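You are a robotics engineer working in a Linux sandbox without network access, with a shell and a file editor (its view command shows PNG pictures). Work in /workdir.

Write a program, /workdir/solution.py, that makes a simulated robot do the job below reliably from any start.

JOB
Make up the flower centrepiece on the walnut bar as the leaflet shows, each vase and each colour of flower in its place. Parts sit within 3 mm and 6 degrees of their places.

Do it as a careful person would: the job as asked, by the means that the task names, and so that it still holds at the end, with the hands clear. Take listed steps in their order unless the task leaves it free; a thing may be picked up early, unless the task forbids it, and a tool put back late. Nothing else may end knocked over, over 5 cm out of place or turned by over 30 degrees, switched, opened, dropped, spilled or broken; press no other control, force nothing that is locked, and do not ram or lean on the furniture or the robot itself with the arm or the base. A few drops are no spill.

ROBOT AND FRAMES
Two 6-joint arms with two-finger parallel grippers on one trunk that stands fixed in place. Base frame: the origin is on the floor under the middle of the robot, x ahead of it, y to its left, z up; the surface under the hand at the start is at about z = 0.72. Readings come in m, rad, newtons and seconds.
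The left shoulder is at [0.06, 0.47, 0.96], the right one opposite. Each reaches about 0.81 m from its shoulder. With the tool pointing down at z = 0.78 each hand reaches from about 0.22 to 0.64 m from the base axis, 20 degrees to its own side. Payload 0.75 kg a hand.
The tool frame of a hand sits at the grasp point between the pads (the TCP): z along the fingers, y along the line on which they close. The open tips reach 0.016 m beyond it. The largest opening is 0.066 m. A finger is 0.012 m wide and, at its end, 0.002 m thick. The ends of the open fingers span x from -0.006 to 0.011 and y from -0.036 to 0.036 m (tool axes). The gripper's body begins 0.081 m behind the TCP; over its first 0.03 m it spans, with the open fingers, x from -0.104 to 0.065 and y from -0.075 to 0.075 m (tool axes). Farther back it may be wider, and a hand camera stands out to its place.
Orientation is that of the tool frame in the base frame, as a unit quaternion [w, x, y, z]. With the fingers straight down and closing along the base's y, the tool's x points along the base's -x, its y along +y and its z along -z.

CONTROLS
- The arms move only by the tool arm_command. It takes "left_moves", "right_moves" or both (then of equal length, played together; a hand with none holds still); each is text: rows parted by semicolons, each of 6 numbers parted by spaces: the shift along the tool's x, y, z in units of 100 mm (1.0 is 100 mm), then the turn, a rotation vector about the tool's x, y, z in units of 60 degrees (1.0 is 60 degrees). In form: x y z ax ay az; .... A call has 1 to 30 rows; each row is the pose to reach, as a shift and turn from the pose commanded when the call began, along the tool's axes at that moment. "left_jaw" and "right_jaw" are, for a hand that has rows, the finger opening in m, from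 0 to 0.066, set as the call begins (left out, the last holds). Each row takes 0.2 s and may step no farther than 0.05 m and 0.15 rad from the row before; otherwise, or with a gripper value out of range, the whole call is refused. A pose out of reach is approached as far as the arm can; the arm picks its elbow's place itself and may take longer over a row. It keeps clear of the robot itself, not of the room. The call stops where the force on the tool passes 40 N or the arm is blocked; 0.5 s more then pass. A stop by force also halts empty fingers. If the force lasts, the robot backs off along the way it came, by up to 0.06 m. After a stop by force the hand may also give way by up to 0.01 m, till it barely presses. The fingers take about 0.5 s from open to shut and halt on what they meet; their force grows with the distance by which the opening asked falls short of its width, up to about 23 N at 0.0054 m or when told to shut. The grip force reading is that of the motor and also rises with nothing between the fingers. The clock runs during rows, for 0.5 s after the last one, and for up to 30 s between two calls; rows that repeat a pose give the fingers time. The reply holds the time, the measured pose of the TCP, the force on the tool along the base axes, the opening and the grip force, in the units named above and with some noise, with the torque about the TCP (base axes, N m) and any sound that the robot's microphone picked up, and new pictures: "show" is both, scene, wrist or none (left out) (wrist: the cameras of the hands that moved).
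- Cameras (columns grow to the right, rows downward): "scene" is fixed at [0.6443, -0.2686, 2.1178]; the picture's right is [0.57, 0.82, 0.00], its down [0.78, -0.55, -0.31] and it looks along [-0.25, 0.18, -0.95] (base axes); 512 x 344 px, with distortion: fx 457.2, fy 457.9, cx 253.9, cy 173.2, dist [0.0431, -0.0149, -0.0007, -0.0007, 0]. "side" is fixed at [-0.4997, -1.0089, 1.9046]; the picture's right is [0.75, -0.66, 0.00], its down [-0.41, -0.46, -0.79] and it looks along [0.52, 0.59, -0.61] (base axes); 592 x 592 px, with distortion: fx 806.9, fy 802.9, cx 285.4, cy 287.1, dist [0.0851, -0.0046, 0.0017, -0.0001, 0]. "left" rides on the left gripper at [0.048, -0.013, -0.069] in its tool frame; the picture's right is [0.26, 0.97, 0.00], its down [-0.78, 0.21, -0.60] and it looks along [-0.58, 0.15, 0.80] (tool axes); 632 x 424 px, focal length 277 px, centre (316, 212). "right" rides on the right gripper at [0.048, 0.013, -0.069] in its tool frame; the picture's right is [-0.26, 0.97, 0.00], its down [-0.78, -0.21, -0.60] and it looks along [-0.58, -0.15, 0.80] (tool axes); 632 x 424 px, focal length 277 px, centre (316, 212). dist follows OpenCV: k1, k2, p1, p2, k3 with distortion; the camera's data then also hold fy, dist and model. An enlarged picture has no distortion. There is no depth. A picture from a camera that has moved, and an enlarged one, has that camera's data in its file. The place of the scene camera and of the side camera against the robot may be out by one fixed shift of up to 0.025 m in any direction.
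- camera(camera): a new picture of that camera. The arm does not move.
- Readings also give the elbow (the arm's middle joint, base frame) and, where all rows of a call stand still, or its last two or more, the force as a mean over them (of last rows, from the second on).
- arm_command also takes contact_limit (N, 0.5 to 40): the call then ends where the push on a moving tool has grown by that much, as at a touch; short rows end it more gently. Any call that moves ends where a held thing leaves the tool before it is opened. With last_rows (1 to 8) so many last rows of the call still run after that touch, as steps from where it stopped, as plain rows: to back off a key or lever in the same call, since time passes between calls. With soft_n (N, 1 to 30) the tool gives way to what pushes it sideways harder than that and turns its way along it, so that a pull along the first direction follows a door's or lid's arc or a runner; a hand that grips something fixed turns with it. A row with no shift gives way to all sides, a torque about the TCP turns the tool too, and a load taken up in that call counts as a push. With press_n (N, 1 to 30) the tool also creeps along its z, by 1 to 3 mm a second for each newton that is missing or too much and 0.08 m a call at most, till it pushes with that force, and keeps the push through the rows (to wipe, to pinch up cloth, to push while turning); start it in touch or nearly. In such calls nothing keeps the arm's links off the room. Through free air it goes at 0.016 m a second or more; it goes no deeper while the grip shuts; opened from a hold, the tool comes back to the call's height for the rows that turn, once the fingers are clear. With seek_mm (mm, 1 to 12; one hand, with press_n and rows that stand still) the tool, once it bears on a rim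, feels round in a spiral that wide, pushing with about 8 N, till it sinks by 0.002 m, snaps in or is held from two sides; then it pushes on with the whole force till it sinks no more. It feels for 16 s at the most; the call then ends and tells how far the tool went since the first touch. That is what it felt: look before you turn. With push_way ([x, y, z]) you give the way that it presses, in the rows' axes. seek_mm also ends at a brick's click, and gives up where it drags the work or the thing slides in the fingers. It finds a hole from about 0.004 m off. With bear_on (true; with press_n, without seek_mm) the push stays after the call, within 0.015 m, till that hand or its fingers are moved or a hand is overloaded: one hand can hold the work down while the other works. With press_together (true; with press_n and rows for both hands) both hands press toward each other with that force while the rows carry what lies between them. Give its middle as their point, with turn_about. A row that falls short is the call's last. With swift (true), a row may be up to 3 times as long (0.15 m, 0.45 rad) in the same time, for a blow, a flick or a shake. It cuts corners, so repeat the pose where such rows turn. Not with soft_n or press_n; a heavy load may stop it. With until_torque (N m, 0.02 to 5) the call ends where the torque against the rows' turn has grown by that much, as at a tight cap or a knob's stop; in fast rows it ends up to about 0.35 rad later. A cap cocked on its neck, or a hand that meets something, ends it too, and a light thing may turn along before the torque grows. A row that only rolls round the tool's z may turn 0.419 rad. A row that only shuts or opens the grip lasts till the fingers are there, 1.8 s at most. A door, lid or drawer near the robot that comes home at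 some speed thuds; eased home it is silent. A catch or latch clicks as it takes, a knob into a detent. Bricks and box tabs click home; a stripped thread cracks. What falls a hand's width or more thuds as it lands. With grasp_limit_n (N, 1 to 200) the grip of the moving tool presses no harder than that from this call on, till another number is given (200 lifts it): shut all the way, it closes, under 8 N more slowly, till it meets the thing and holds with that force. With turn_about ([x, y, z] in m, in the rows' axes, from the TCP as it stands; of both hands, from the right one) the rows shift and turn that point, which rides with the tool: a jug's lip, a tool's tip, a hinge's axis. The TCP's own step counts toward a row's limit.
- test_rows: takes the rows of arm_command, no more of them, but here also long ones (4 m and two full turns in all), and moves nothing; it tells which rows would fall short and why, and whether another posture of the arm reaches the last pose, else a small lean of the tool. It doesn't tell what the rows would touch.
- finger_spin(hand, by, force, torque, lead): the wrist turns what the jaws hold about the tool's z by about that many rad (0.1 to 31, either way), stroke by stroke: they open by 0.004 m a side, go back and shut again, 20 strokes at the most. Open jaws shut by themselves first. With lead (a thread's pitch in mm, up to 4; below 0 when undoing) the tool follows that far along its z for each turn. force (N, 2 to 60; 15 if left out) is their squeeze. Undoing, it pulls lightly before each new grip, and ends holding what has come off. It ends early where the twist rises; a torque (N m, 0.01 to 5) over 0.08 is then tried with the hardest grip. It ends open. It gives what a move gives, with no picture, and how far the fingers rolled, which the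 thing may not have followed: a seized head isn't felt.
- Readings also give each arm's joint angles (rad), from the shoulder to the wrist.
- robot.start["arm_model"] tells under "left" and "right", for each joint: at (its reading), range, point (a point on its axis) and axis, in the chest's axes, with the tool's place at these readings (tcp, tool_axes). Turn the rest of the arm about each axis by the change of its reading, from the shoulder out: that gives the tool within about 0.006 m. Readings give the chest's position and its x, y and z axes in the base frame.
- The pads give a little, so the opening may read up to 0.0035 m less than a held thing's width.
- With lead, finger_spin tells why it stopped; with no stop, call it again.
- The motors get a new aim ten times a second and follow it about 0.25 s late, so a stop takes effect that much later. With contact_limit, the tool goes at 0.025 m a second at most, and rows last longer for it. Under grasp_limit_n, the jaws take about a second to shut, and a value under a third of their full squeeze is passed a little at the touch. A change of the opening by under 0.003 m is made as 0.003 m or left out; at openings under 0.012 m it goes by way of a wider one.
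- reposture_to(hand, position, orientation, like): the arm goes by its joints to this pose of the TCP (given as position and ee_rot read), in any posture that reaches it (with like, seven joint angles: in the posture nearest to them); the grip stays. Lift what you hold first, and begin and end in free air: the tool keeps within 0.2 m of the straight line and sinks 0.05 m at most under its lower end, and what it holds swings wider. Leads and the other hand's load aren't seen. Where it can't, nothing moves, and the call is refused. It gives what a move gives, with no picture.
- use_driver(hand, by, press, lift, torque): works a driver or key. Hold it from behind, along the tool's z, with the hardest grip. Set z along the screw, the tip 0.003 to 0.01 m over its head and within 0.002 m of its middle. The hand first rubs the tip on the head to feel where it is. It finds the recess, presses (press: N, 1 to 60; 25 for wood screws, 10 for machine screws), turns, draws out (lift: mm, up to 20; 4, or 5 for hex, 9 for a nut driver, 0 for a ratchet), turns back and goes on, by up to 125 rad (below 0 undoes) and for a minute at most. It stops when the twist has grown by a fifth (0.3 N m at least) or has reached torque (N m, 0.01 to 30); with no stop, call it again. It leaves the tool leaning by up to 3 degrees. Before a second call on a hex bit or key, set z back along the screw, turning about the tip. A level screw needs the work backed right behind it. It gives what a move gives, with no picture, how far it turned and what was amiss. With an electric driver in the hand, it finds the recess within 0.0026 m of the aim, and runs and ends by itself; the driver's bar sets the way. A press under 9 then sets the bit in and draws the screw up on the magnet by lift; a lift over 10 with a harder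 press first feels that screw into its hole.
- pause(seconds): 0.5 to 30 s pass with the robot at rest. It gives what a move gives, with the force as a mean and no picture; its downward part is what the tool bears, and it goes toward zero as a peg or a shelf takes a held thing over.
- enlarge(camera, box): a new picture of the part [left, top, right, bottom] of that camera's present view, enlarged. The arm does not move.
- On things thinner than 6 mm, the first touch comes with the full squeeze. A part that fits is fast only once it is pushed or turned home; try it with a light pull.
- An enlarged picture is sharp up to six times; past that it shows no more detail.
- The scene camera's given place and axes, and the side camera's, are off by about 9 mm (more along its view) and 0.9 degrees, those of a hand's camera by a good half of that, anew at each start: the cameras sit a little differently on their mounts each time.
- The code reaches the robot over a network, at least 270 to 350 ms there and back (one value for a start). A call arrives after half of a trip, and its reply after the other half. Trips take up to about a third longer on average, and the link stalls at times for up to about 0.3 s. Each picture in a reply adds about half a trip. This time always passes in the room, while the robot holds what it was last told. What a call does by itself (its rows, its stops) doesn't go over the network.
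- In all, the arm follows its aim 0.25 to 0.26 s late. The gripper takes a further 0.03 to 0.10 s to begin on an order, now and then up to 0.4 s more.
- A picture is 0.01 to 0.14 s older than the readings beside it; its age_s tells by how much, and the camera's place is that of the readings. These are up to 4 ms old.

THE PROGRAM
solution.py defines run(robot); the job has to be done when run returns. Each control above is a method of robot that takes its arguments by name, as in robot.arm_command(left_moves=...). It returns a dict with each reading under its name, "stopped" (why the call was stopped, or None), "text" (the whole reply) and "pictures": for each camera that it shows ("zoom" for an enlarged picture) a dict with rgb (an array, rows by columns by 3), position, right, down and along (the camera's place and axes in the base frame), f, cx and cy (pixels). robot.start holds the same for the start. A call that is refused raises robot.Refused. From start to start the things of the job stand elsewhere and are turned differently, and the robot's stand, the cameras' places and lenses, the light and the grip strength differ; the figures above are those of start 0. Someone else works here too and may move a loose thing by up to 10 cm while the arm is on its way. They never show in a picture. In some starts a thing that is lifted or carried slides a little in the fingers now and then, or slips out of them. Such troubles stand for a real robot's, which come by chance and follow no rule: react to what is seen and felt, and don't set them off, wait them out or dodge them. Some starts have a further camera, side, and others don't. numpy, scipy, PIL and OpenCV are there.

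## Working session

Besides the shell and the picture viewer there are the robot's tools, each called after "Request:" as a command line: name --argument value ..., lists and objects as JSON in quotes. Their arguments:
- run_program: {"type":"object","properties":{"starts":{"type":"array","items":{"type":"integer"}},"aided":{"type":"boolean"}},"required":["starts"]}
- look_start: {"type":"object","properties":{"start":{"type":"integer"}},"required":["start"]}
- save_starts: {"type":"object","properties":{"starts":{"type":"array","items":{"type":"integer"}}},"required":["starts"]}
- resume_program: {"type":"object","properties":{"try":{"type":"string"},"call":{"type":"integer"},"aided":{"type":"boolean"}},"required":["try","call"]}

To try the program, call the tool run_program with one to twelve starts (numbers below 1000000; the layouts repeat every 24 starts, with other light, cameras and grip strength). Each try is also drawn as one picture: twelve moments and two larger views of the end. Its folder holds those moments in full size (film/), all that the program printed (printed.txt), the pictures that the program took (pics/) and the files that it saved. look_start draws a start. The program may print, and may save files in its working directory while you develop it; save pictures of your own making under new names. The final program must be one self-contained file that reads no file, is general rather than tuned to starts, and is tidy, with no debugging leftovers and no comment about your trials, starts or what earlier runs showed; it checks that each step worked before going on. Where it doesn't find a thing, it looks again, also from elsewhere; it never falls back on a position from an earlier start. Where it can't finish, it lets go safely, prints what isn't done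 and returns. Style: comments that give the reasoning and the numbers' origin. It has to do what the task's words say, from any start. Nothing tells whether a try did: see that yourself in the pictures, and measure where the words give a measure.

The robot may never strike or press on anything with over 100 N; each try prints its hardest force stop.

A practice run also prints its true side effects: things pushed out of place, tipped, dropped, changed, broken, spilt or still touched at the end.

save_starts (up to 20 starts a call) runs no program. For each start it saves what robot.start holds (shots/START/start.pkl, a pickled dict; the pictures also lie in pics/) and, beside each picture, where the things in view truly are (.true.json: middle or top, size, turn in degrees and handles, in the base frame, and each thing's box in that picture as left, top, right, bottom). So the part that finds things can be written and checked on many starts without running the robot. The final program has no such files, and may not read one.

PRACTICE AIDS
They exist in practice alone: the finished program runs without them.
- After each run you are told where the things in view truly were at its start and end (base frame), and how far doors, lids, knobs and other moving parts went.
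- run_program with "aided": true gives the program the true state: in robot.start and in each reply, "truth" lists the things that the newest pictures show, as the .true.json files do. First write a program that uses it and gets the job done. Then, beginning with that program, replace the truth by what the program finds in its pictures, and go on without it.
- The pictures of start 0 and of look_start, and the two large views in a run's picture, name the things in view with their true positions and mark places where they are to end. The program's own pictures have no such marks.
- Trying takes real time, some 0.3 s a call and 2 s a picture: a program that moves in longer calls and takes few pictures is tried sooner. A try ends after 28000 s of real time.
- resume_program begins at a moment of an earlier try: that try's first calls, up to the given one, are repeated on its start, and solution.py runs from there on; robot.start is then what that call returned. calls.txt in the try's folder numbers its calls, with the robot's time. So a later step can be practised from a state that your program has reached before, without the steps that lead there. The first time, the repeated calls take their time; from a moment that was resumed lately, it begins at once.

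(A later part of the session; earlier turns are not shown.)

```bash
cd /workdir && cat src/g_survey.py src/k_job.py
```

```text
# ------------------------------------------------------------------------- the view from above

def workplace(bar, step):
    """The xs and ys of the table round the bar: as far as the arms reach, and a margin."""
    return bar.top[0] + np.arange(-0.37, 0.33, step), bar.top[1] + np.arange(-0.62, 0.62, step)


class SceneCamera:
    def __init__(self, robot):
        self.robot = robot
        self.correction = np.zeros(6)

    def look(self, point=None, size=None):
        if point is None:
            self.whole = View(self.robot.camera(camera="scene")["pictures"]["scene"])
            return self.whole.nudged(self.correction)
        box = self.whole.nudged(self.correction).box_around(point, size)
        return View(self.robot.enlarge(camera="scene", box=box)["pictures"]["zoom"]).nudged(self.correction)

    def calibrate(self, bar):
        """Find the camera's pose from the bar, whose place the hands have measured."""
        seen = spot_bar(self.look(), bar.filled)
        if seen is None:
            raise Setback("the scene camera does not see the bar")
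        view = self.look(seen.top, 0.34)
        sight = Sight(lambda x: (view.nudged(x), bar), range(6))
        shift = np.r_[bar.top - seen.top, 0, 0, 0]
        x, _ = fit([sight], firm([0.02] * 3 + [0.012] * 3), (12, 8, 6, 4, 3, 2, 2), shift)
        agreed, shown = sight.agreement(x)
        note("scene camera", agreed, shown, x)  #DBG
        if agreed < 0.55 * shown:
            raise Setback("the bar is not where the hands saw it")
        self.correction = np.r_[self.correction[:3] + x[:3],
                                to_rotvec(from_rotvec(x[3:]) @ from_rotvec(self.correction[3:]))]

    def overview(self, bar, around=None):
        """Enlarged pictures joined into one that looks straight down, a millimetre to the pixel.

        It is sharp round the given points, or else all over.
        """
        whole = self.look()
        xs, ys = workplace(bar, 0.001)
        coarse, open_ = whole.plan(xs, ys, TABLE)
        joined = coarse.copy()
        cells = grid(xs[::20], ys[::20], [TABLE])
        wanted = open_[::20, ::20].ravel() & (np.sum(((cells - bar.top)[:, :2] / [0.29, 0.56]) ** 4, 1) < 1)
        if around is not None:
            wanted &= norm(cells[:, None] - [on_level(whole, point, TABLE) for point in around]).min(1) < 0.04
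        pixels = whole.project(cells)
        for _ in range(9):
            if wanted.sum() < (25 if around is None else 3):
                break
            box = whole.box_around(cells[len(cells) // 2], 0.42)
            half = (np.array(box[2:]) - box[:2]) / 2 - 3
            covers = np.all(abs(pixels[wanted] - pixels[::3, None]) < half, -1)
            # Cover the outermost cells first, so that no slivers are left over.
            weight = 1 + 50 * np.sum((cells[wanted] - cells[wanted].mean(0)) ** 2, -1)
            tile, inside = self.look(cells[::3][(covers @ weight).argmax()], 0.42).plan(xs, ys, TABLE)
            gain = coarse[inside].mean(0) / tile[inside].mean(0)  # each picture has its own exposure
            joined[inside] = tile[inside] * gain
            wanted &= ~inside[::20, ::20].ravel()
        f = (whole.eye[2] - TABLE) / 0.001
        corner = (whole.eye[:2] - [xs[0], ys[0]]) / 0.001 + 0.5
        return View({"rgb": joined, "position": whole.eye, "right": [0, 1, 0], "down": [1, 0, 0],
                     "along": [0, 0, -1], "f": f, "cx": corner[1], "cy": corner[0]})


def colours(view, local=True):
    """Lightness, greenness and blueness of each pixel as logarithms, less those of the table: of
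    all of it, or of that round about, as its sheen changes from place to place."""
    r, g, b = np.moveaxis(np.log(view.smooth + 8), -1, 0)
    image = np.dstack([g, g - r, b - r])
    wood = image[::4, ::4].reshape(-1, 3)
    wood = wood[(wood[:, 2] < -0.25) & (wood[:, 1] < 0) & (wood[:, 0] > np.median(wood[:, 0]) - 0.3)]
    image -= np.median(wood, 0)
    small, sheen = image[::4, ::4], np.zeros(3, np.float32)
    for most in (0.6, 0.3) * local:
        wood = np.all(abs(small - sheen) < [most + 0.1, 0.2, most], -1).astype(np.float32)
        weight = cv2.GaussianBlur(wood, (0, 0), 9)[..., None] + 0.02
        sheen = cv2.GaussianBlur(small * wood[..., None], (0, 0), 9) / weight
    return image - cv2.resize(sheen, image.shape[1::-1]) if local else image


def round_things(view, xs, ys, z, radii):
    """Where the picture has rings of these radii on the level z: (score, centre), best first."""
    picture, inside = view.plan(xs, ys, z, np.log(view.smooth + 20))
    gx, gy = (cv2.Sobel(picture, cv2.CV_32F, *order) / 8 for order in ((0, 1), (1, 0)))
    size = np.sum(gx ** 2 + gy ** 2, -1) + 0.02 ** 2
    # Doubling the edges' angle makes it the same for light on dark and for dark on light.
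    doubled = np.sum(gx ** 2 - gy ** 2, -1) / size, np.sum(2 * gx * gy, -1) / size
    x, y = np.mgrid[-27:28, -27:28] * (xs[1] - xs[0])
    band = sum(np.exp(-0.5 * ((np.hypot(x, y) - r) / 0.0006) ** 2) / r for r in radii)
    angle = 2 * np.arctan2(y, x)
    score = sum(cv2.filter2D(image * inside, -1, band * wave / band.sum())
                for image, wave in zip(doubled, (np.cos(angle), np.sin(angle))))
    peaks = np.argwhere((score == cv2.dilate(score, np.ones((15, 15)))) & (score > 0.3))
    return sorted(((score[i, j], np.array([xs[i], ys[j], z])) for i, j in peaks), key=lambda p: -p[0])


def colour_round(view, image, centre, radii, percentile=50):
    points = np.vstack([centre + r * ring(24) for r in radii])
    return np.percentile(sample(image, view.project(points)), percentile, 0)


def on_level(view, point, z):
    """The point on the level z that lies behind or before this one in the picture."""
    return view.eye + (point - view.eye) * (z - view.eye[2]) / (point[2] - view.eye[2])


def spot_parts(view, bar, block, leaflet, known, missed=()):
    """The upright parts besides the known ones, by the rings on their tops and by their colours.
    What a hand has twice missed at a place is not taken to stand there.

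    The limits lie midway between what the parts and what all else show in such pictures.
    """
    xs, ys = workplace(bar, 0.001)
    image = colours(view)
    found = []
    for score, centre in round_things(view, xs, ys, TABLE + 0.09, (0.009, 0.0128)):
        low, high = colour_round(view, image, centre, np.arange(0.002, 0.013, 0.002), [10, 90])
        if score > 0.7 and high[0] - low[0] > 0.5 and high[0] > -0.25 and high[2] > 0.25:
            # Glare may whiten the rim, so the side that faces the camera is asked for its colour too.
            side = centre + 0.011 * unit((view.eye - centre) * [1, 1, 0]) - np.outer(np.arange(0.015, 0.05, 0.005), UP)
            teal = np.clip(2 * (max(high[1], np.median(sample(image, view.project(side))[:, 1])) - 0.37), -0.5, 0.5)
            found += [(score + 0.5 + teal, "short", None, centre), (score + 0.5 - teal, "tall", None, centre)]
    for score, centre in round_things(view, xs, ys, BLOCK_FLOOR + 0.132, (HEART_RADIUS + 0.0005,)):
        heart, petals = (colour_round(view, image, centre, r) for r in ([0.003], [0.011, 0.014]))
        colour = "red" if petals[1] < -0.6 else "white" if petals[2] > -0.35 else "yellow"
        in_block = block and block.distance(centre - 0.11 * UP) < 0.005
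        if score > 0.48 and heart[2] < -0.4 and -0.3 < heart[1] < 0.7 and heart[0] > -0.8 and in_block:
            found.append((score + 1, "flower", colour, centre))
    # A cup's inner ring passes for a tealight and the other way round, but with a lower score.
    for kind in ("cup", "tealight"):
        radius, height = SHAPES[kind][:2]
        for score, centre in round_things(view, xs, ys, TABLE + height, (radius - 0.0002,)):
            light, green, _ = colour_round(view, image, centre, [0.006, 0.012])
            if score > 0.7 and abs(green) < 0.5 and (light > 0 or kind == "cup"):
                found.append((score, kind, None, centre))
    parts = list(known)
    for score, kind, colour, centre in sorted(found, key=lambda f: -f[0]):
        floor = BLOCK_FLOOR if kind == "flower" else TABLE
        height = SHAPES[kind][1]
        part = Part(kind, on_level(view, centre, floor + height) - height * UP, colour=colour)
        part.sunk = BLOCK_TOP - BLOCK_FLOOR if kind == "flower" else 0.0
        apart = all(norm(on_level(view, other.top, centre[2]) - centre) > 0.018 for other in parts)
        refuted = sum(other.kind == kind and norm(other.top - part.top) < 0.008 for other in missed) > 1
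        wanted = (kind, colour) in missing(parts)
        if wanted and apart and not refuted and on_open_table(part.foot, bar, leaflet, part.radius - 0.005):
            parts.append(part)
    return parts[len(known):]


def on_open_table(points, bar, leaflet, margin):
    """Whether points lie clear of the bar and of the leaflet, whose drawings show parts too."""
    clear = bar.distance(points * [1, 1, 0] + (TABLE + 0.015) * UP) > margin
    if leaflet:  # its lower edge is 0.078 before the middle of its box
        along = (points - leaflet.middle) @ leaflet.axes[:, 1]
        behind = (points - leaflet.middle) @ np.cross(leaflet.axes[:, 1], UP) + 0.078
        clear &= (abs(along) > leaflet.half[1]) | (behind < -margin)
    return clear


def coloured_like(view, part):
    """The pixels that have a part's colour."""
    light, green, blue = np.moveaxis(colours(view), -1, 0)
    if part.colour == "red":
        return green < -0.8
    if part.kind == "short":
        return (green > 0.35) & (blue > np.maximum(0.7, 0.9 * green))
    if part.kind == "cup" or part.colour == "yellow":
        return (blue < -0.5) & (abs(green) < 0.4) & (light > -0.4)
    return (blue > 0.25) & (abs(green) < 0.35) & (light > -0.5)


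def turned_up(view, before, bar):
    """The pixels of a view from above that show something other than table, and did not before."""
    now, then = colours(view), before.plan(*workplace(bar, 0.001), TABLE, colours(before))[0]
    weights = np.array([0.6, 2.0, 1.0], np.float32)  # shadows change the lightness, and little else
    return (norm(cv2.GaussianBlur(now - then, (0, 0), 2.0) * weights) > 0.27) & (norm(now * weights) > 0.25)


def spot_strays(view, patches, part, bar, things):
    """The patches of a picture that none of the known things explains, as points just over the
    table, those first that are nearest to a part in size."""
    patches = patches.astype(np.uint8)
    for thing in things:
        if isinstance(thing, Part) or isinstance(thing, Box) and thing.middle[2] > BLOCK_TOP:
            points = part_points(thing) if isinstance(thing, Part) else thing.corners()
            hull = cv2.convexHull(np.clip(view.project(points), -5000, 5000).astype(np.int32))
            cv2.fillConvexPoly(patches, hull, 0)
            cv2.polylines(patches, [hull], True, 0, 7)
    patches = cv2.morphologyEx(cv2.morphologyEx(patches, cv2.MORPH_CLOSE, np.ones((7, 7))), cv2.MORPH_OPEN, np.ones((5, 5)))
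    size = 0.001 if part.kind == "flower" else 2 * part.radius * max(part.height, part.radius)
    found = []
    for stats, pixel in list(zip(*cv2.connectedComponentsWithStats(patches)[2:]))[1:]:
        point = on_level(view, view.eye + view.axes @ np.r_[(pixel - view.centre) / view.focal, 1], TABLE + 0.015)
        misfit = abs(np.log(stats[cv2.CC_STAT_AREA] / view.scale(point) ** 2 / size))
        if misfit < 1.8 and 0.22 < point[0] < bar.top[0] + 0.25 and abs(point[1] - bar.top[1]) < 0.58:
            found.append((misfit, point))
    return [point for _, point in sorted(found, key=lambda f: f[0])]


def spot_block(view, bar):
    """The green block that holds the flowers, as a box round all that is green."""
    xs, ys = workplace(bar, 0.002)
    picture, inside = view.plan(xs, ys, BLOCK_TOP, colours(view, local=False))
    green = (picture[..., 1] > 0.6) & (picture[..., 2] < 0.9 * picture[..., 1]) & inside
    green = cv2.morphologyEx(green.astype(np.uint8), cv2.MORPH_OPEN, np.ones((4, 4)))
    green = cv2.morphologyEx(green, cv2.MORPH_CLOSE, np.ones((21, 21)))
    count, labels, stats, _ = cv2.connectedComponentsWithStats(green)
    if count < 2 or stats[1:, cv2.CC_STAT_AREA].max() < 1500:
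        return None
    cells = np.argwhere(labels == 1 + stats[1:, cv2.CC_STAT_AREA].argmax())
    middle, size, angle = cv2.minAreaRect(cells.astype(np.float32))
    return Box([xs[0] + 0.002 * middle[0], ys[0] + 0.002 * middle[1], (TABLE + BLOCK_TOP) / 2],
               turn(2, np.radians(angle)), [0.001 * size[0], 0.001 * size[1], (BLOCK_TOP - TABLE) / 2])


def spot_leaflet(view, bar):
    """The leaflet behind the bar, by its lower edge: 0.505 wide, 0.205 high, leaning by 31 degrees."""
    xs, ys = bar.top[0] + np.arange(-0.1, 0.33, 0.002), workplace(bar, 0.002)[1]
    picture, _ = view.plan(xs, ys, TABLE, colours(view, local=False))
    paper = ((picture[..., 2] > 0.15) & (abs(picture[..., 1]) < 0.4)).astype(np.float32)
    step = np.roll(paper, -2, 0) - np.maximum(np.roll(paper, 2, 0), np.roll(paper, 8, 0))
    best = (0.4, None)
    for yaw in np.radians(np.arange(-30, 30.1, 0.5)):
        kernel = np.zeros((255, 255), np.float32)
        np.add.at(kernel, tuple(np.round(127 + np.arange(-126, 127)[:, None] * turn(2, yaw)[:2, 1]).astype(int).T), 1 / 253)
        # Of two edges that are as good, the nearer one is the leaflet and the other the sill.
        score = cv2.filter2D(step, -1, kernel, borderType=cv2.BORDER_CONSTANT) - 0.001 * np.arange(len(xs))[:, None]
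        row, column = np.unravel_index(score.argmax(), score.shape)
        if score.max() > best[0]:
            axes = turn(2, yaw) @ turn(1, np.radians(31))
            best = (score.max(), Box([xs[row], ys[column], TABLE] + axes @ [0.03, 0, 0.1025], axes, [0.03, 0.258, 0.105]))
    return best[1]


# ------------------------------------------------------------------------------------- the job

# The tilt in degrees at which a part is set anew.  The job allows 6, but a flower's foot creeps, so
# that its tilt grows by a twentieth in 100 s.
FRESH_TILT, LAST_TILTS = 4.4, (5.2, 5.2, 5.4, 5.4, 5.6, 5.6, 6.0)
# Beyond this distance from the shoulder, few grips can still reach a socket.
EASY_REACH, MOST_PULL = 0.71, 0.042
MOST_SETBACKS = 12  # at one step
NAMES = {"tall": "tall vase", "short": "short vase", "cup": "candle cup", "flower": "{} flower"}
Option = collections.namedtuple("Option", "merit grasp heading lean")
# With a spot, the part is first stood down there or, with the giver's heading too, handed over there.
Plan = collections.namedtuple("Plan", "merit part taking leaving spot heading", defaults=[0.0] + [None] * 5)


def best_of(*plans):
    return max(plans, key=lambda plan: plan.merit)


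class Job(Worker):
    def __init__(self, robot):
        super().__init__(robot)
        self.table = None  # an outline within which there surely is table
        self.blame = collections.Counter()  # for the part at hand: what has been tried in vain
        self.trying, self.bar_at_first = None, None
< truncated lines 264-449 >
                    found.append(Option(worth * self.worth(grasp, planting) * merit, grasp, heading, sign * lean))
                if merit > 0.6:
                    break
        return sorted(found, key=lambda option: -option.merit)

    def worth(self, grasp, planting):
        """Less for a grasp that has failed, and for pads that are to leave a stem, as they often flick it."""
        return grasp.worth * 0.75 ** self.blame[grasp.name] * (0.55 if planting and grasp.by_stem else 1.0)

    def grasps(self, part):
        """The grasps to be had at once: the one that a hand has on the part, or else all."""
        holder = self.holder()
        return [holder.grasp] if holder else grasps_for(self.arms, part.kind, part.stray)

    def in_place(self, part):
        """The best way of taking a flower in its vase that also suits leaving it there."""
        solids, best = self.things(part), Option(0.0, None, None, 0.0)
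        leaning, upright = copy.copy(part), self.seat("flower", part.place)
        leaning.sunk = upright.sunk = 0.0
        for grasp in self.grasps(part):
            merit, heading = best_heading(np.minimum(grasp.merits(leaning, grasp.opening, solids) * 1.5,
                                                     grasp.merits(upright, grasp.release, solids, 0.0, self.bar.ahead)))
            best = best_of(best, Option(merit * self.worth(grasp, True), grasp, heading, 0.0))
        return best

    def pair_up(self, parts, leavings):
        """The best part to take with a grasp that also suits one of the ways of leaving it."""
        best = Plan()
        for leaving, part in itertools.product(leavings, parts):
            if leaving.merit > best.merit + 0.03:
                for taking in self.options(part, [leaving.grasp], False):
                    best = best_of(best, Plan(min(leaving.merit, taking.merit + 0.1), part, taking, leaving))
        return best

    def free_spots(self, part):
        """Places on the table that both arms reach, the roomiest and nearest first."""
        spots = grid(*workplace(self.bar, 0.01), [TABLE])
        spots = spots[[cv2.pointPolygonTest(self.table, tuple(spot[:2]), True) > 0.004 for spot in spots]]
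        room = nearest(self.things(), spots + 0.008 * UP) - part.radius
        far = np.max([norm((spots - arm.shoulder)[:, :2]) for arm in self.arms], 0)
        merit = np.where(room > 0.012, np.minimum(room, 0.045) - 0.3 * far, -np.inf)
        while merit.max() > -np.inf:
            spot = spots[merit.argmax()]
            yield Part(part.kind, spot)
            merit[norm(spots - spot) < 0.025] = -np.inf

    def by_table(self, parts, leavings):
        """A first leg to a place on the table from where one of the leavings can be reached."""
        best = Plan()
        for spot in itertools.islice(self.free_spots(parts[0]), 8):
            second = self.pair_up([spot], leavings).merit
            if second > best.merit:
                first = self.pair_up(parts, self.options(spot, self.grasps(parts[0]), True))
                best = best_of(best, first._replace(merit=min(first.merit, second), spot=spot))
            if best.merit > 0.8 * min(leavings[0].merit, 0.8):
                break
        return best

    def meeting(self, part, giving, taking):
        """Where between the arms, which way round and with which heading of the giver a part is best
        passed.  Upright and low is best, if both arms can."""
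        solids, spots = self.things(giving.arm.held), []
        for middle, axis in itertools.product(grid([0.36, 0.44, 0.29], [0], [0.865, 0.925]), grid(*[[-1, 0, 1]] * 3)):
            spot = part.at(middle - part.height / 2 * unit(axis), unit(axis))
            spot.sunk = 0.0
            room = min(giving.room(spot), taking.room(spot), 0.3) if axis.any() else 0
            if room > 0 and nearest(solids, part_points(spot)).min() > 0.025:
                spots.append((room + 0.1 * spot.axis[2] - 0.3 * middle[2], spot))
        best = (0, None, None)
        for _, spot in sorted(spots, key=lambda s: -s[0])[:10]:
            merit, heading = best_heading(giving.merits(spot, giving.release, solids))
            if merit > best[0]:
                merit = min(merit, taking.merits(spot, taking.opening, solids + giving.solids(spot, heading)).max())
                best = max(best, (merit, spot, heading), key=lambda m: m[0])
            if best[0] > 0.6:
                break
        return best

    def by_hand(self, parts, leavings):
        """A first grasp on a part, from which the other hand can take it for one of the leavings."""
        plans = [Plan(min(leaving.merit, taking.merit + 0.1), part, taking, leaving)
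                 for part in parts for taking in self.options(part, self.grasps(part), False)
                 for leaving in leavings if taking.grasp.arm is not leaving.grasp.arm
                 and abs(taking.grasp.height - leaving.grasp.height) > min(0.025, 0.4 * part.height)]
        best, met = Plan(), set()
        for plan in sorted(plans, key=lambda plan: -plan.merit - 0.2 * plan.taking.merit):
            key = plan.taking.grasp.name, plan.leaving.grasp.name
            if plan.merit > best.merit + 0.05 and key not in met and len(met) < 16:
                met.add(key)
                merit, spot, heading = self.meeting(plan.part, plan.taking.grasp, plan.leaving.grasp)
                if merit > 0:
                    best = best_of(best, plan._replace(merit=min(plan.merit, merit + 0.1), spot=spot, heading=heading))
        return best

    def plan_for(self, parts, goal):
        """Straight to the goal, or else with a change of grip on the table or in the air."""
        holder, kind = self.holder(), goal.kind
        usual = grasps_for(self.arms, kind)
        leavings = self.options(goal, usual, True, *[part for part in parts if part.place is not None])
        if not leavings:
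            return Plan()
        direct = self.pair_up(parts, self.options(goal, [holder.grasp], True) if holder else leavings)
        relay = Plan()
        if direct.merit < 0.6 * leavings[0].merit and kind != "flower":
            relay = self.by_table(parts, leavings)
        if max(direct.merit, relay.merit) < (0.6 if kind == "flower" else 0.3) * leavings[0].merit:
            relay = best_of(relay, self.by_hand(parts, leavings))
        if direct.merit == relay.merit == 0 and self.blame["relay"] < 4:  # a handier grip, to go on from there
            relay = self.by_hand(parts, [Option(grasp.worth, grasp, None, 0.0) for grasp in usual
                                         if grasp.by_stem or kind != "flower"])
        note("=== plan", kind, parts[0].colour, goal.place, "held" if holder else "free", leavings[0].merit, "direct", direct.merit, "relay", relay.merit)  #DBG
        return direct if direct.merit >= 0.7 ** (1 + self.blame["relay"]) * relay.merit else relay

    def advance(self, kind, colour, index):
        """One move toward filling that socket: take a part, pass it on, or put it in."""
        snap("advance", self, kind, colour, index)  #DBG
        goal, holder = self.seat(kind, index), self.holder()
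        alike = [part for part in self.parts if (part.kind, part.colour) == (kind, colour)]
        askew = [part for part in alike if part.place == index]
        parts = [holder.held] if holder else askew or [part for part in alike if part.place is None]
        if not parts:
            raise Setback("no %s is to be seen" % kind)
        if askew and kind == "flower":
            option = self.in_place(askew[0])
            note("=== in place", option.merit)  #DBG
            if option.merit > 0.05:
                self.trying = option.grasp.name
                self.reseat(askew[0], option.grasp, option.heading)
                return self.hand_off(option.grasp.arm, goal)
        plan = self.plan_for(parts, goal)
        if plan.merit == 0:
            if holder:
                self.put_aside(holder)
            raise Setback("no way to bring a %s to socket %d" % (kind, index + 1))
        self.trying = plan.taking.grasp.name
        if not holder:
            self.take(plan.part, plan.taking.grasp, plan.taking.heading)
        elif plan.spot is None:
            if kind == "flower":
                self.plant(holder, goal, plan.leaving.heading)
            else:
                self.insert(holder, goal, plan.leaving.heading, plan.leaving.lean)
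            self.hand_off(holder, goal)
        else:
            if plan.heading is None:
                self.stand_down(holder, plan.spot, plan.leaving.heading)
            else:
                self.hand_over(holder, plan.spot, plan.heading, plan.leaving.grasp)
            self.blame["relay"] += 1

    def hand_off(self, arm, goal):
        """Let go of a part at its place, and see whether it sits right."""
        part = arm.held
        part.place, part.sunk = goal.place, goal.sunk
        self.let_go(arm)
        self.set_bar(self.bar)
        # A flower that keeps leaning is left so for now; the review comes back to it.
        most_tilt = FRESH_TILT + 0.1 * self.blame["askew"] ** 2
        if not self.judge(part, self.both_views(arm, goal), most_tilt):
            self.inspect([part], most_tilt)
        self.blame["askew"] += 1
        if part.lost or not part.seated and part.kind != "flower":
            raise Setback("the %s does not sit right" % part.kind)
        if not part.seated:
            raise Replan()

    def to_do(self):
        done = [(part.kind, part.place) for part in self.parts if part.seated]
        return [(kind, colour, index) for kind, colour, places in STEPS for index in places if (kind, index) not in done]

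    def recover(self):
        """After a setback: note a part that has left the fingers, and open them."""
        for arm in self.arms:
            if arm.held and arm.width < EMPTY:
                note("NB lost", arm.held.kind, arm.carried().foot.round(3), arm.width)  #DBG
                arm.carried().lost = not self.other(arm).held
                arm.held = None
                arm.set_jaw(arm.grasp.opening)

    def persist(self, action, done):
        """Repeat an action until done() says so, or raise the setback that is one too many."""
        self.blame.clear()
        self.setbacks, self.upset, self.informed = 0, False, False
        for _ in range(80):
            try:
                if self.upset:
                    self.recover()
                self.trying = None
                action()
                self.upset = self.informed = False
                if done():
                    return
            except Replan:
                note("REPLAN")  #DBG
                self.upset, self.informed = False, True
            except (Setback, self.robot.Refused) as setback:
                note("SETBACK", setback)  #DBG
                self.blame[self.trying] += 1
                self.setbacks, self.upset, self.informed = self.setbacks + 1, True, False
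                if self.setbacks > MOST_SETBACKS:
                    raise
        raise Setback("a part keeps sliding in the fingers")

    def fill(self, step):
        if self.upset and self.setbacks % 6 == 0 and self.holder():  # start afresh with a new grip
            self.put_aside(self.holder())
        if self.holder():
            if self.upset:
                self.park(self.other(self.holder()))
                self.find_bar()
        elif not self.informed:
            self.survey()
        if [step] == self.to_do()[:1]:
            self.advance(*step)

    def review(self, most_tilt):
        """Look the work over.  A flower or tealight in its place vouches for what is under it."""
        self.survey()
        self.inspect([part for part in self.parts if not part.mouth and part.seated and part not in self.unsure], most_tilt)

    def work(self):
        self.persist(self.prepare, lambda: True)
        dump(self)  #DBG
        self.persist(self.draw_bar_near, lambda: True)
        for most_tilt in LAST_TILTS:
            for _ in range(30):  # the twenty parts, and some to be put right
                for step in self.to_do()[:1]:
                    self.persist(lambda: self.fill(step), lambda: [step] != self.to_do()[:1])
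            note("NB inspect")  #DBG
            self.persist(lambda: self.review(most_tilt), lambda: True)
            if not self.to_do():
                break

    def leave(self):
        """Stand down what is still held, as well as that goes, and take the hands away."""
        for arm in self.arms:
            for action in (self.recover, lambda: self.put_aside(arm), lambda: self.park(arm)):
                try:
                    action()
                except (Setback, self.robot.Refused) as setback:
                    print("While leaving:", setback)

    def put_aside(self, arm):
        """Set the held part down on a free place of the table, as nearly standing or lying as the
        hand can hold it there."""
        if not arm.held:
            return
        part, grasp, solids = arm.held, arm.grasp, self.things(arm.held)
        load = part_points(part.at(grasp.foot, grasp.axis))
        headings, pitches = grid(HEADINGS[::5], np.radians(np.arange(-60, 76, 5))).T
        axes = tool_axes(headings, pitches)
        rise = axes[:, 2] @ grasp.axis
        # A lying flower rests on its foot and on the rim of its head.
        unrest = abs(rise - 0.16) if part.kind == "flower" else np.minimum(abs(rise) + 0.1, np.arccos(rise.clip(-1, 1)))
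        ways = []
        for spot in itertools.islice(self.free_spots(part), 10):
            tcp = spot.foot - axes @ load.mean(0)
            tcp[:, 2] = TABLE + 0.002 - (axes[:, 2] @ load.T).min(1)
            q = arm.solve(tcp, axes)
            for i in np.flatnonzero(arm.room(q) > 0.05):
                ways.append((unrest[i] + 0.03 * abs(q[i] - arm.q).max(), tcp[i], axes[i]))
        for _, tcp, axes in sorted(ways, key=lambda way: way[0]):
            q = arm.solve(tcp + np.outer([0, 0.02], UP), np.array([axes, axes]))
            if min(clearance(arm, q, grasp.release, solids).min(), nearest(solids, tcp + load @ axes.T).min() - 0.006) > 0:
                note("NB put aside", part.kind, tcp.round(3), (axes @ grasp.axis).round(2))  #DBG
                self.travel(arm, q[1])
                arm.glide(tcp, axes, 0.004, free=False)
                break
        arm.carried().lost = True
        self.let_go(arm)


def run(robot):
    job = Job(robot)
    try:
        job.work()
    except (Setback, robot.Refused) as setback:
        print("Given up:", setback)
    job.leave()
    unsure = [(part.kind, part.colour, part.place) for part in job.unsure]
    for state, steps in (("Not done", job.to_do()), ("Put there, but not seen there", unsure)):
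        for kind, colour, index in steps:
            print("%s: the %s at socket %d." % (state, NAMES.get(kind, kind).format(colour), index + 1))
    if not job.to_do() and not unsure:
        print("The centrepiece is made up.")
```

```bash
cd /workdir && sed -n 20,220p src/k_job.py
```

```text
class Job(Worker):
    def __init__(self, robot):
        super().__init__(robot)
        self.table = None  # an outline within which there surely is table
        self.blame = collections.Counter()  # for the part at hand: what has been tried in vain
        self.trying, self.bar_at_first = None, None
        self.upset = self.informed = False  # whether the last move ended in a Setback, or in a Replan
        self.in_order = None  # the last view from above in which no part was missing
        self.lost = []  # the missing parts, as they were last known
        self.blanks = []  # where a fallen part has been looked for
        self.unsure = []  # parts that were put in their places but could not be made out there

    def prepare(self):
        for arm in self.arms:
            arm.settle_at(arm.parked())
        bar = spot_bar(self.camera.look())
        if bar is None:
            raise Setback("the bar is not to be seen")
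        calibration = Calibration(self.arms, bar)
        self.bar = calibration.from_above()
        self.camera.calibrate(self.bar)
        self.survey()
        # Now that the obstacles are known, add the low and rolled postures that the work will need.
        sockets = np.array([self.bar.socket(index) + 0.003 * UP for index in range(len(SOCKETS))])
        for arm in self.arms:
            bearing = bearing_of(self.bar.top - arm.shoulder)
            for aside, slope in ((-1.4, 0.8), (-0.9, 0.35), (0, 0.35), (0.9, 0.35), (1.4, 0.8)):
                view = self.watch(arm, sockets, bearing + aside * arm.out, slope)
                calibration.add(view, self.hidden_from(view, self.bar))
            self.park(arm)
        self.bar = calibration.settle()
        self.bar_at_first = self.bar.top
        self.camera.calibrate(self.bar)
        # The table's edges are not known, but it surely lies between the things that stand on it.
        corners = [self.bar.top + self.bar.axes @ (BAR_HALF * [x, y, 0]) for x in (-1, 1) for y in (-1, 1)]
        feet = [part.foot + part.radius * out for part in self.parts for out in ring(8)]
        self.table = cv2.convexHull(np.array(corners + feet, np.float32)[:, :2].copy())

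    def holder(self):
        return next((arm for arm in self.arms if arm.held), None)

    def find_bar(self):
        """Check from above that the bar is where it was; if it is not, look for it all over."""
        for anywhere in (False, True):
            bar = spot_bar(self.camera.look(), self.bar.filled) if anywhere else self.bar
            if bar:
                self.set_bar(bar)
                view = self.camera.look(bar.top, 0.42)
                sights = [Sight(lambda x, m=model: (view, m(x)), range(3), self.hidden_from(view, thing))
                          for thing, model in self.bar_models(self.parts)]
                agreed, shown, x, _ = fit_near_or_far(sights, firm([0.005, 0.005, 0.02]))
                note("find_bar" if not anywhere else "NB bar moved", agreed, shown, (1000 * x).round(1))  #DBG
                if agreed > 0.5 * shown:
                    if anywhere or norm(x * [1, 1, 0.15]) > 0.002:  # else the hands' measurement is better
                        self.set_bar(bar.moved(x))
                    return
        raise Setback("the bar is not to be seen")

    def survey(self):
        """Look at the table from above with both arms out of the way."""
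        self.park(*self.arms)
        self.find_bar()
        self.lost += [part for part in self.parts if part.lost]
        known = [part for part in self.parts if not part.lost and (part.place is not None or part.stray)]
        loose = [part.top for part in self.parts if part not in known]
        for points in [loose] * bool(loose) + [None]:
            view = self.camera.overview(self.bar, points)
            self.block = spot_block(view, self.bar) or self.block
            self.leaflet = self.leaflet or spot_leaflet(view, self.bar)
            self.parts = known + self.upright_in(view, known)
            if not missing(self.parts):
                self.in_order, self.lost, self.blanks = view, [], []
                break
        self.set_bar(self.bar)
        note("survey", points is None, len(self.parts), dict(collections.Counter(p.colour or p.kind for p in self.parts if p.place is None)))  #DBG
        self.view = view  #DBG
        if missing(self.parts) and self.table is not None:
            for kind, colour in missing(self.parts):
                self.hunt(Part(kind, UP, colour=colour), view)
            self.park(*self.arms)

    def upright_in(self, view, known):
        return spot_parts(view, self.bar, self.block, self.leaflet, known, self.missed)

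    def hunt(self, part, overview):
        """Look for a part that does not stand on the table: in its place if it was last known there,
        then wherever something new or its colour shows, from above and at last to the hands."""
        note("NB hunt", part.kind, part.colour)  #DBG
        lost = [other for other in self.lost if (other.kind, other.colour) == (part.kind, part.colour)]
        for kind, colour, index in self.to_do():
            seat = self.seat(kind, index)
            seat.colour = colour
            if any((other.kind, other.colour) == (kind, colour) and norm((seat.foot - other.foot)[:2]) < 0.025
                   for other in lost) and not any((p.kind, p.place) == (kind, index) for p in self.parts):
                self.parts.append(seat)
                self.inspect([seat], FRESH_TILT)
                if not seat.lost:
                    return
                self.parts.remove(seat)
        for view in itertools.chain([overview], self.sweep() if self.setbacks > 1 else []):
            self.parts += self.upright_in(view, self.parts)
            if (part.kind, part.colour) not in missing(self.parts):
                return
            masks = [turned_up(view, self.in_order, self.bar)] if self.in_order and view is overview else []
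            points = [point for mask in masks + [coloured_like(view, part)]
                      for point in spot_strays(view, mask, part, self.bar, self.things())]
            points.sort(key=lambda point: sum(norm(point - other) < 0.015 for other in self.blanks))
            for point in points[:2]:
                self.blanks.append(point)
                found = self.find_stray(part, view, point)
                if found:
                    found.stray = True
                    self.parts.append(found)
                    return
        for part in lost * (self.setbacks > 3):  # it is nowhere else, so the work goes on round it
            if (part.kind, part.colour, part.place) in self.to_do():
                part.lost, part.seated = False, True
                self.parts.append(part)
                self.unsure.append(part)
                return

    def sweep(self):
        """Pictures of the whole table, piece by piece, by the hands' cameras."""
        for aside in (0.36, 0.12, -0.12, -0.36):
            arm = self.arms[int(aside < 0)]
            middle = np.array([self.bar.top[0] - 0.03, self.bar.top[1] + aside, TABLE])
            yield self.watch(arm, middle + 0.17 * ring(8), 0.0, 1.0)

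    def draw_bar_near(self):
        """If the far sockets are at the end of the arms' reach, pull the bar nearer by the wall
        before its middle cup socket, but by well under the 0.05 that things may be moved."""
        bar, way = self.bar, -self.bar.axes[:, 1]
        far = max(min(norm((bar.socket(index) - arm.shoulder)[:2]) for arm in self.arms) for index in range(7))
        pull = min((far - EASY_REACH) / 0.8, MOST_PULL - norm(bar.top - self.bar_at_first))
        front = bar.top + grid(np.linspace(-1, 1, 40), [-1], [-1]) * BAR_HALF @ bar.axes.T
        while pull > 0 and nearest(self.things(bar), front + pull * way).min() < 0.018:
            pull -= 0.002
        if pull < 0.015:
            return
        ways = []
        for arm, pitch in itertools.product(self.arms, np.radians([20, 30, 40, 50])):
            axes = tool_axes(bar.place[2] + np.pi * (arm.out < 0), pitch)
            tips = bar.top + 0.0547 * way - 0.009 * UP + 0.007 * unit(axes[:, 2] * [1, 1, 0])
            tcp = tips - axes @ [FINGER_MIDDLE, 0, FINGER_TIP]
            q = np.array([arm.solve(tcp + shift, axes) for shift in (0, 0.03 * UP, pull * way / 2, pull * way)])
            if clearance(arm, q, 0.03, self.things(bar)).min() > 0.003:
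                ways.append((min(arm.room(q).min(), 0.2) - 0.3 * pitch, arm, tcp, axes))
        _, arm, tcp, axes = max(ways, key=lambda w: w[0], default=(0, None, None, None))
        if arm is None or arm.room(arm.solve(tcp, axes)) < 0:
            return
        self.travel(arm, arm.solve(tcp + 0.03 * UP, axes), jaw=0.03)
        self.align([arm.look()], 8, None)
        tcp = tcp + self.bar.top - bar.top
        arm.glide(tcp, axes, 0.005)
        arm.home_in(tcp, axes, 0.0015)
        arm.set_jaw(0)
        note("NB pull", arm.side, pull, arm.width, (1000 * (arm.pose()[0] - tcp)).round(1))  #DBG
        # The soft arm lags behind its aim, but with a long lead the bar would stick and then jump.
        # The hand lifts a little, and twists against the turn that the waist's giving way brings.
        for lead in (0, 0.007, 0.013) * (0.007 < arm.width < 0.018):
            miss = tcp + pull * way - arm.pose()[0]
            note("pulling", (1000 * miss).round(1), arm.width)  #DBG
            if miss @ way > 0.004:
                aside = np.clip(miss @ bar.axes[:, 0], -lead, lead) * bar.axes[:, 0]
                arm.glide(tcp + (pull + lead) * way + aside + 0.005 * UP, turn(2, -0.1 * arm.out) @ axes, 0.003, free=False)
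        arm.follow([arm.q], free=False)
        arm.set_jaw(0.03)
        self.set_bar(self.bar.moved(np.r_[(arm.pose()[0] - tcp)[:2], 0]))
        arm.glide(arm.pose()[0] + 0.03 * UP, axes)
        self.survey()
        note("NB pulled", (1000 * (self.bar.place - bar.place)).round(1))  #DBG
        if norm(self.bar.top - bar.top) < pull - 0.012:
            raise Setback("the bar has not come along")

    def options(self, part, grasps, leaving, *without):
        """The ways of taking a part, or of leaving it there, the best first."""
        holder = self.holder()
        if holder and part is holder.held:
            return [Option(1.0, grasp, None, 0.0) for grasp in grasps if grasp is holder.grasp]
        solids = self.things(part, holder and holder.held, *without)
        lean, planting = 0.0, leaving and part.place is not None and part.kind == "flower"
        if leaving and part.place is not None:
            lean, depth = LEAN[part.kind], LOWERED[part.kind]
            part = part.at(part.foot + (part.sunk - depth) * UP, part.axis)
            part.sunk = depth
        found = []
        for grasp in grasps:
            # Leaning inward needs less reach, but the part drops in less surely.
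            for sign, worth in ((1, 1.0), (-1, 0.6))[:1 + bool(lean)]:
                merit, heading = best_heading(grasp.merits(part, grasp.release if leaving else grasp.opening, solids,
                                                           sign * lean, self.bar.ahead if planting else None))
                if merit > 0:
                    found.append(Option(worth * self.worth(grasp, planting) * merit, grasp, heading, sign * lean))
                if merit > 0.6:
                    break
        return sorted(found, key=lambda option: -option.merit)

    def worth(self, grasp, planting):
        """Less for a grasp that has failed, and for pads that are to leave a stem, as they often flick it."""
        return grasp.worth * 0.75 ** self.blame[grasp.name] * (0.55 if planting and grasp.by_stem else 1.0)
```

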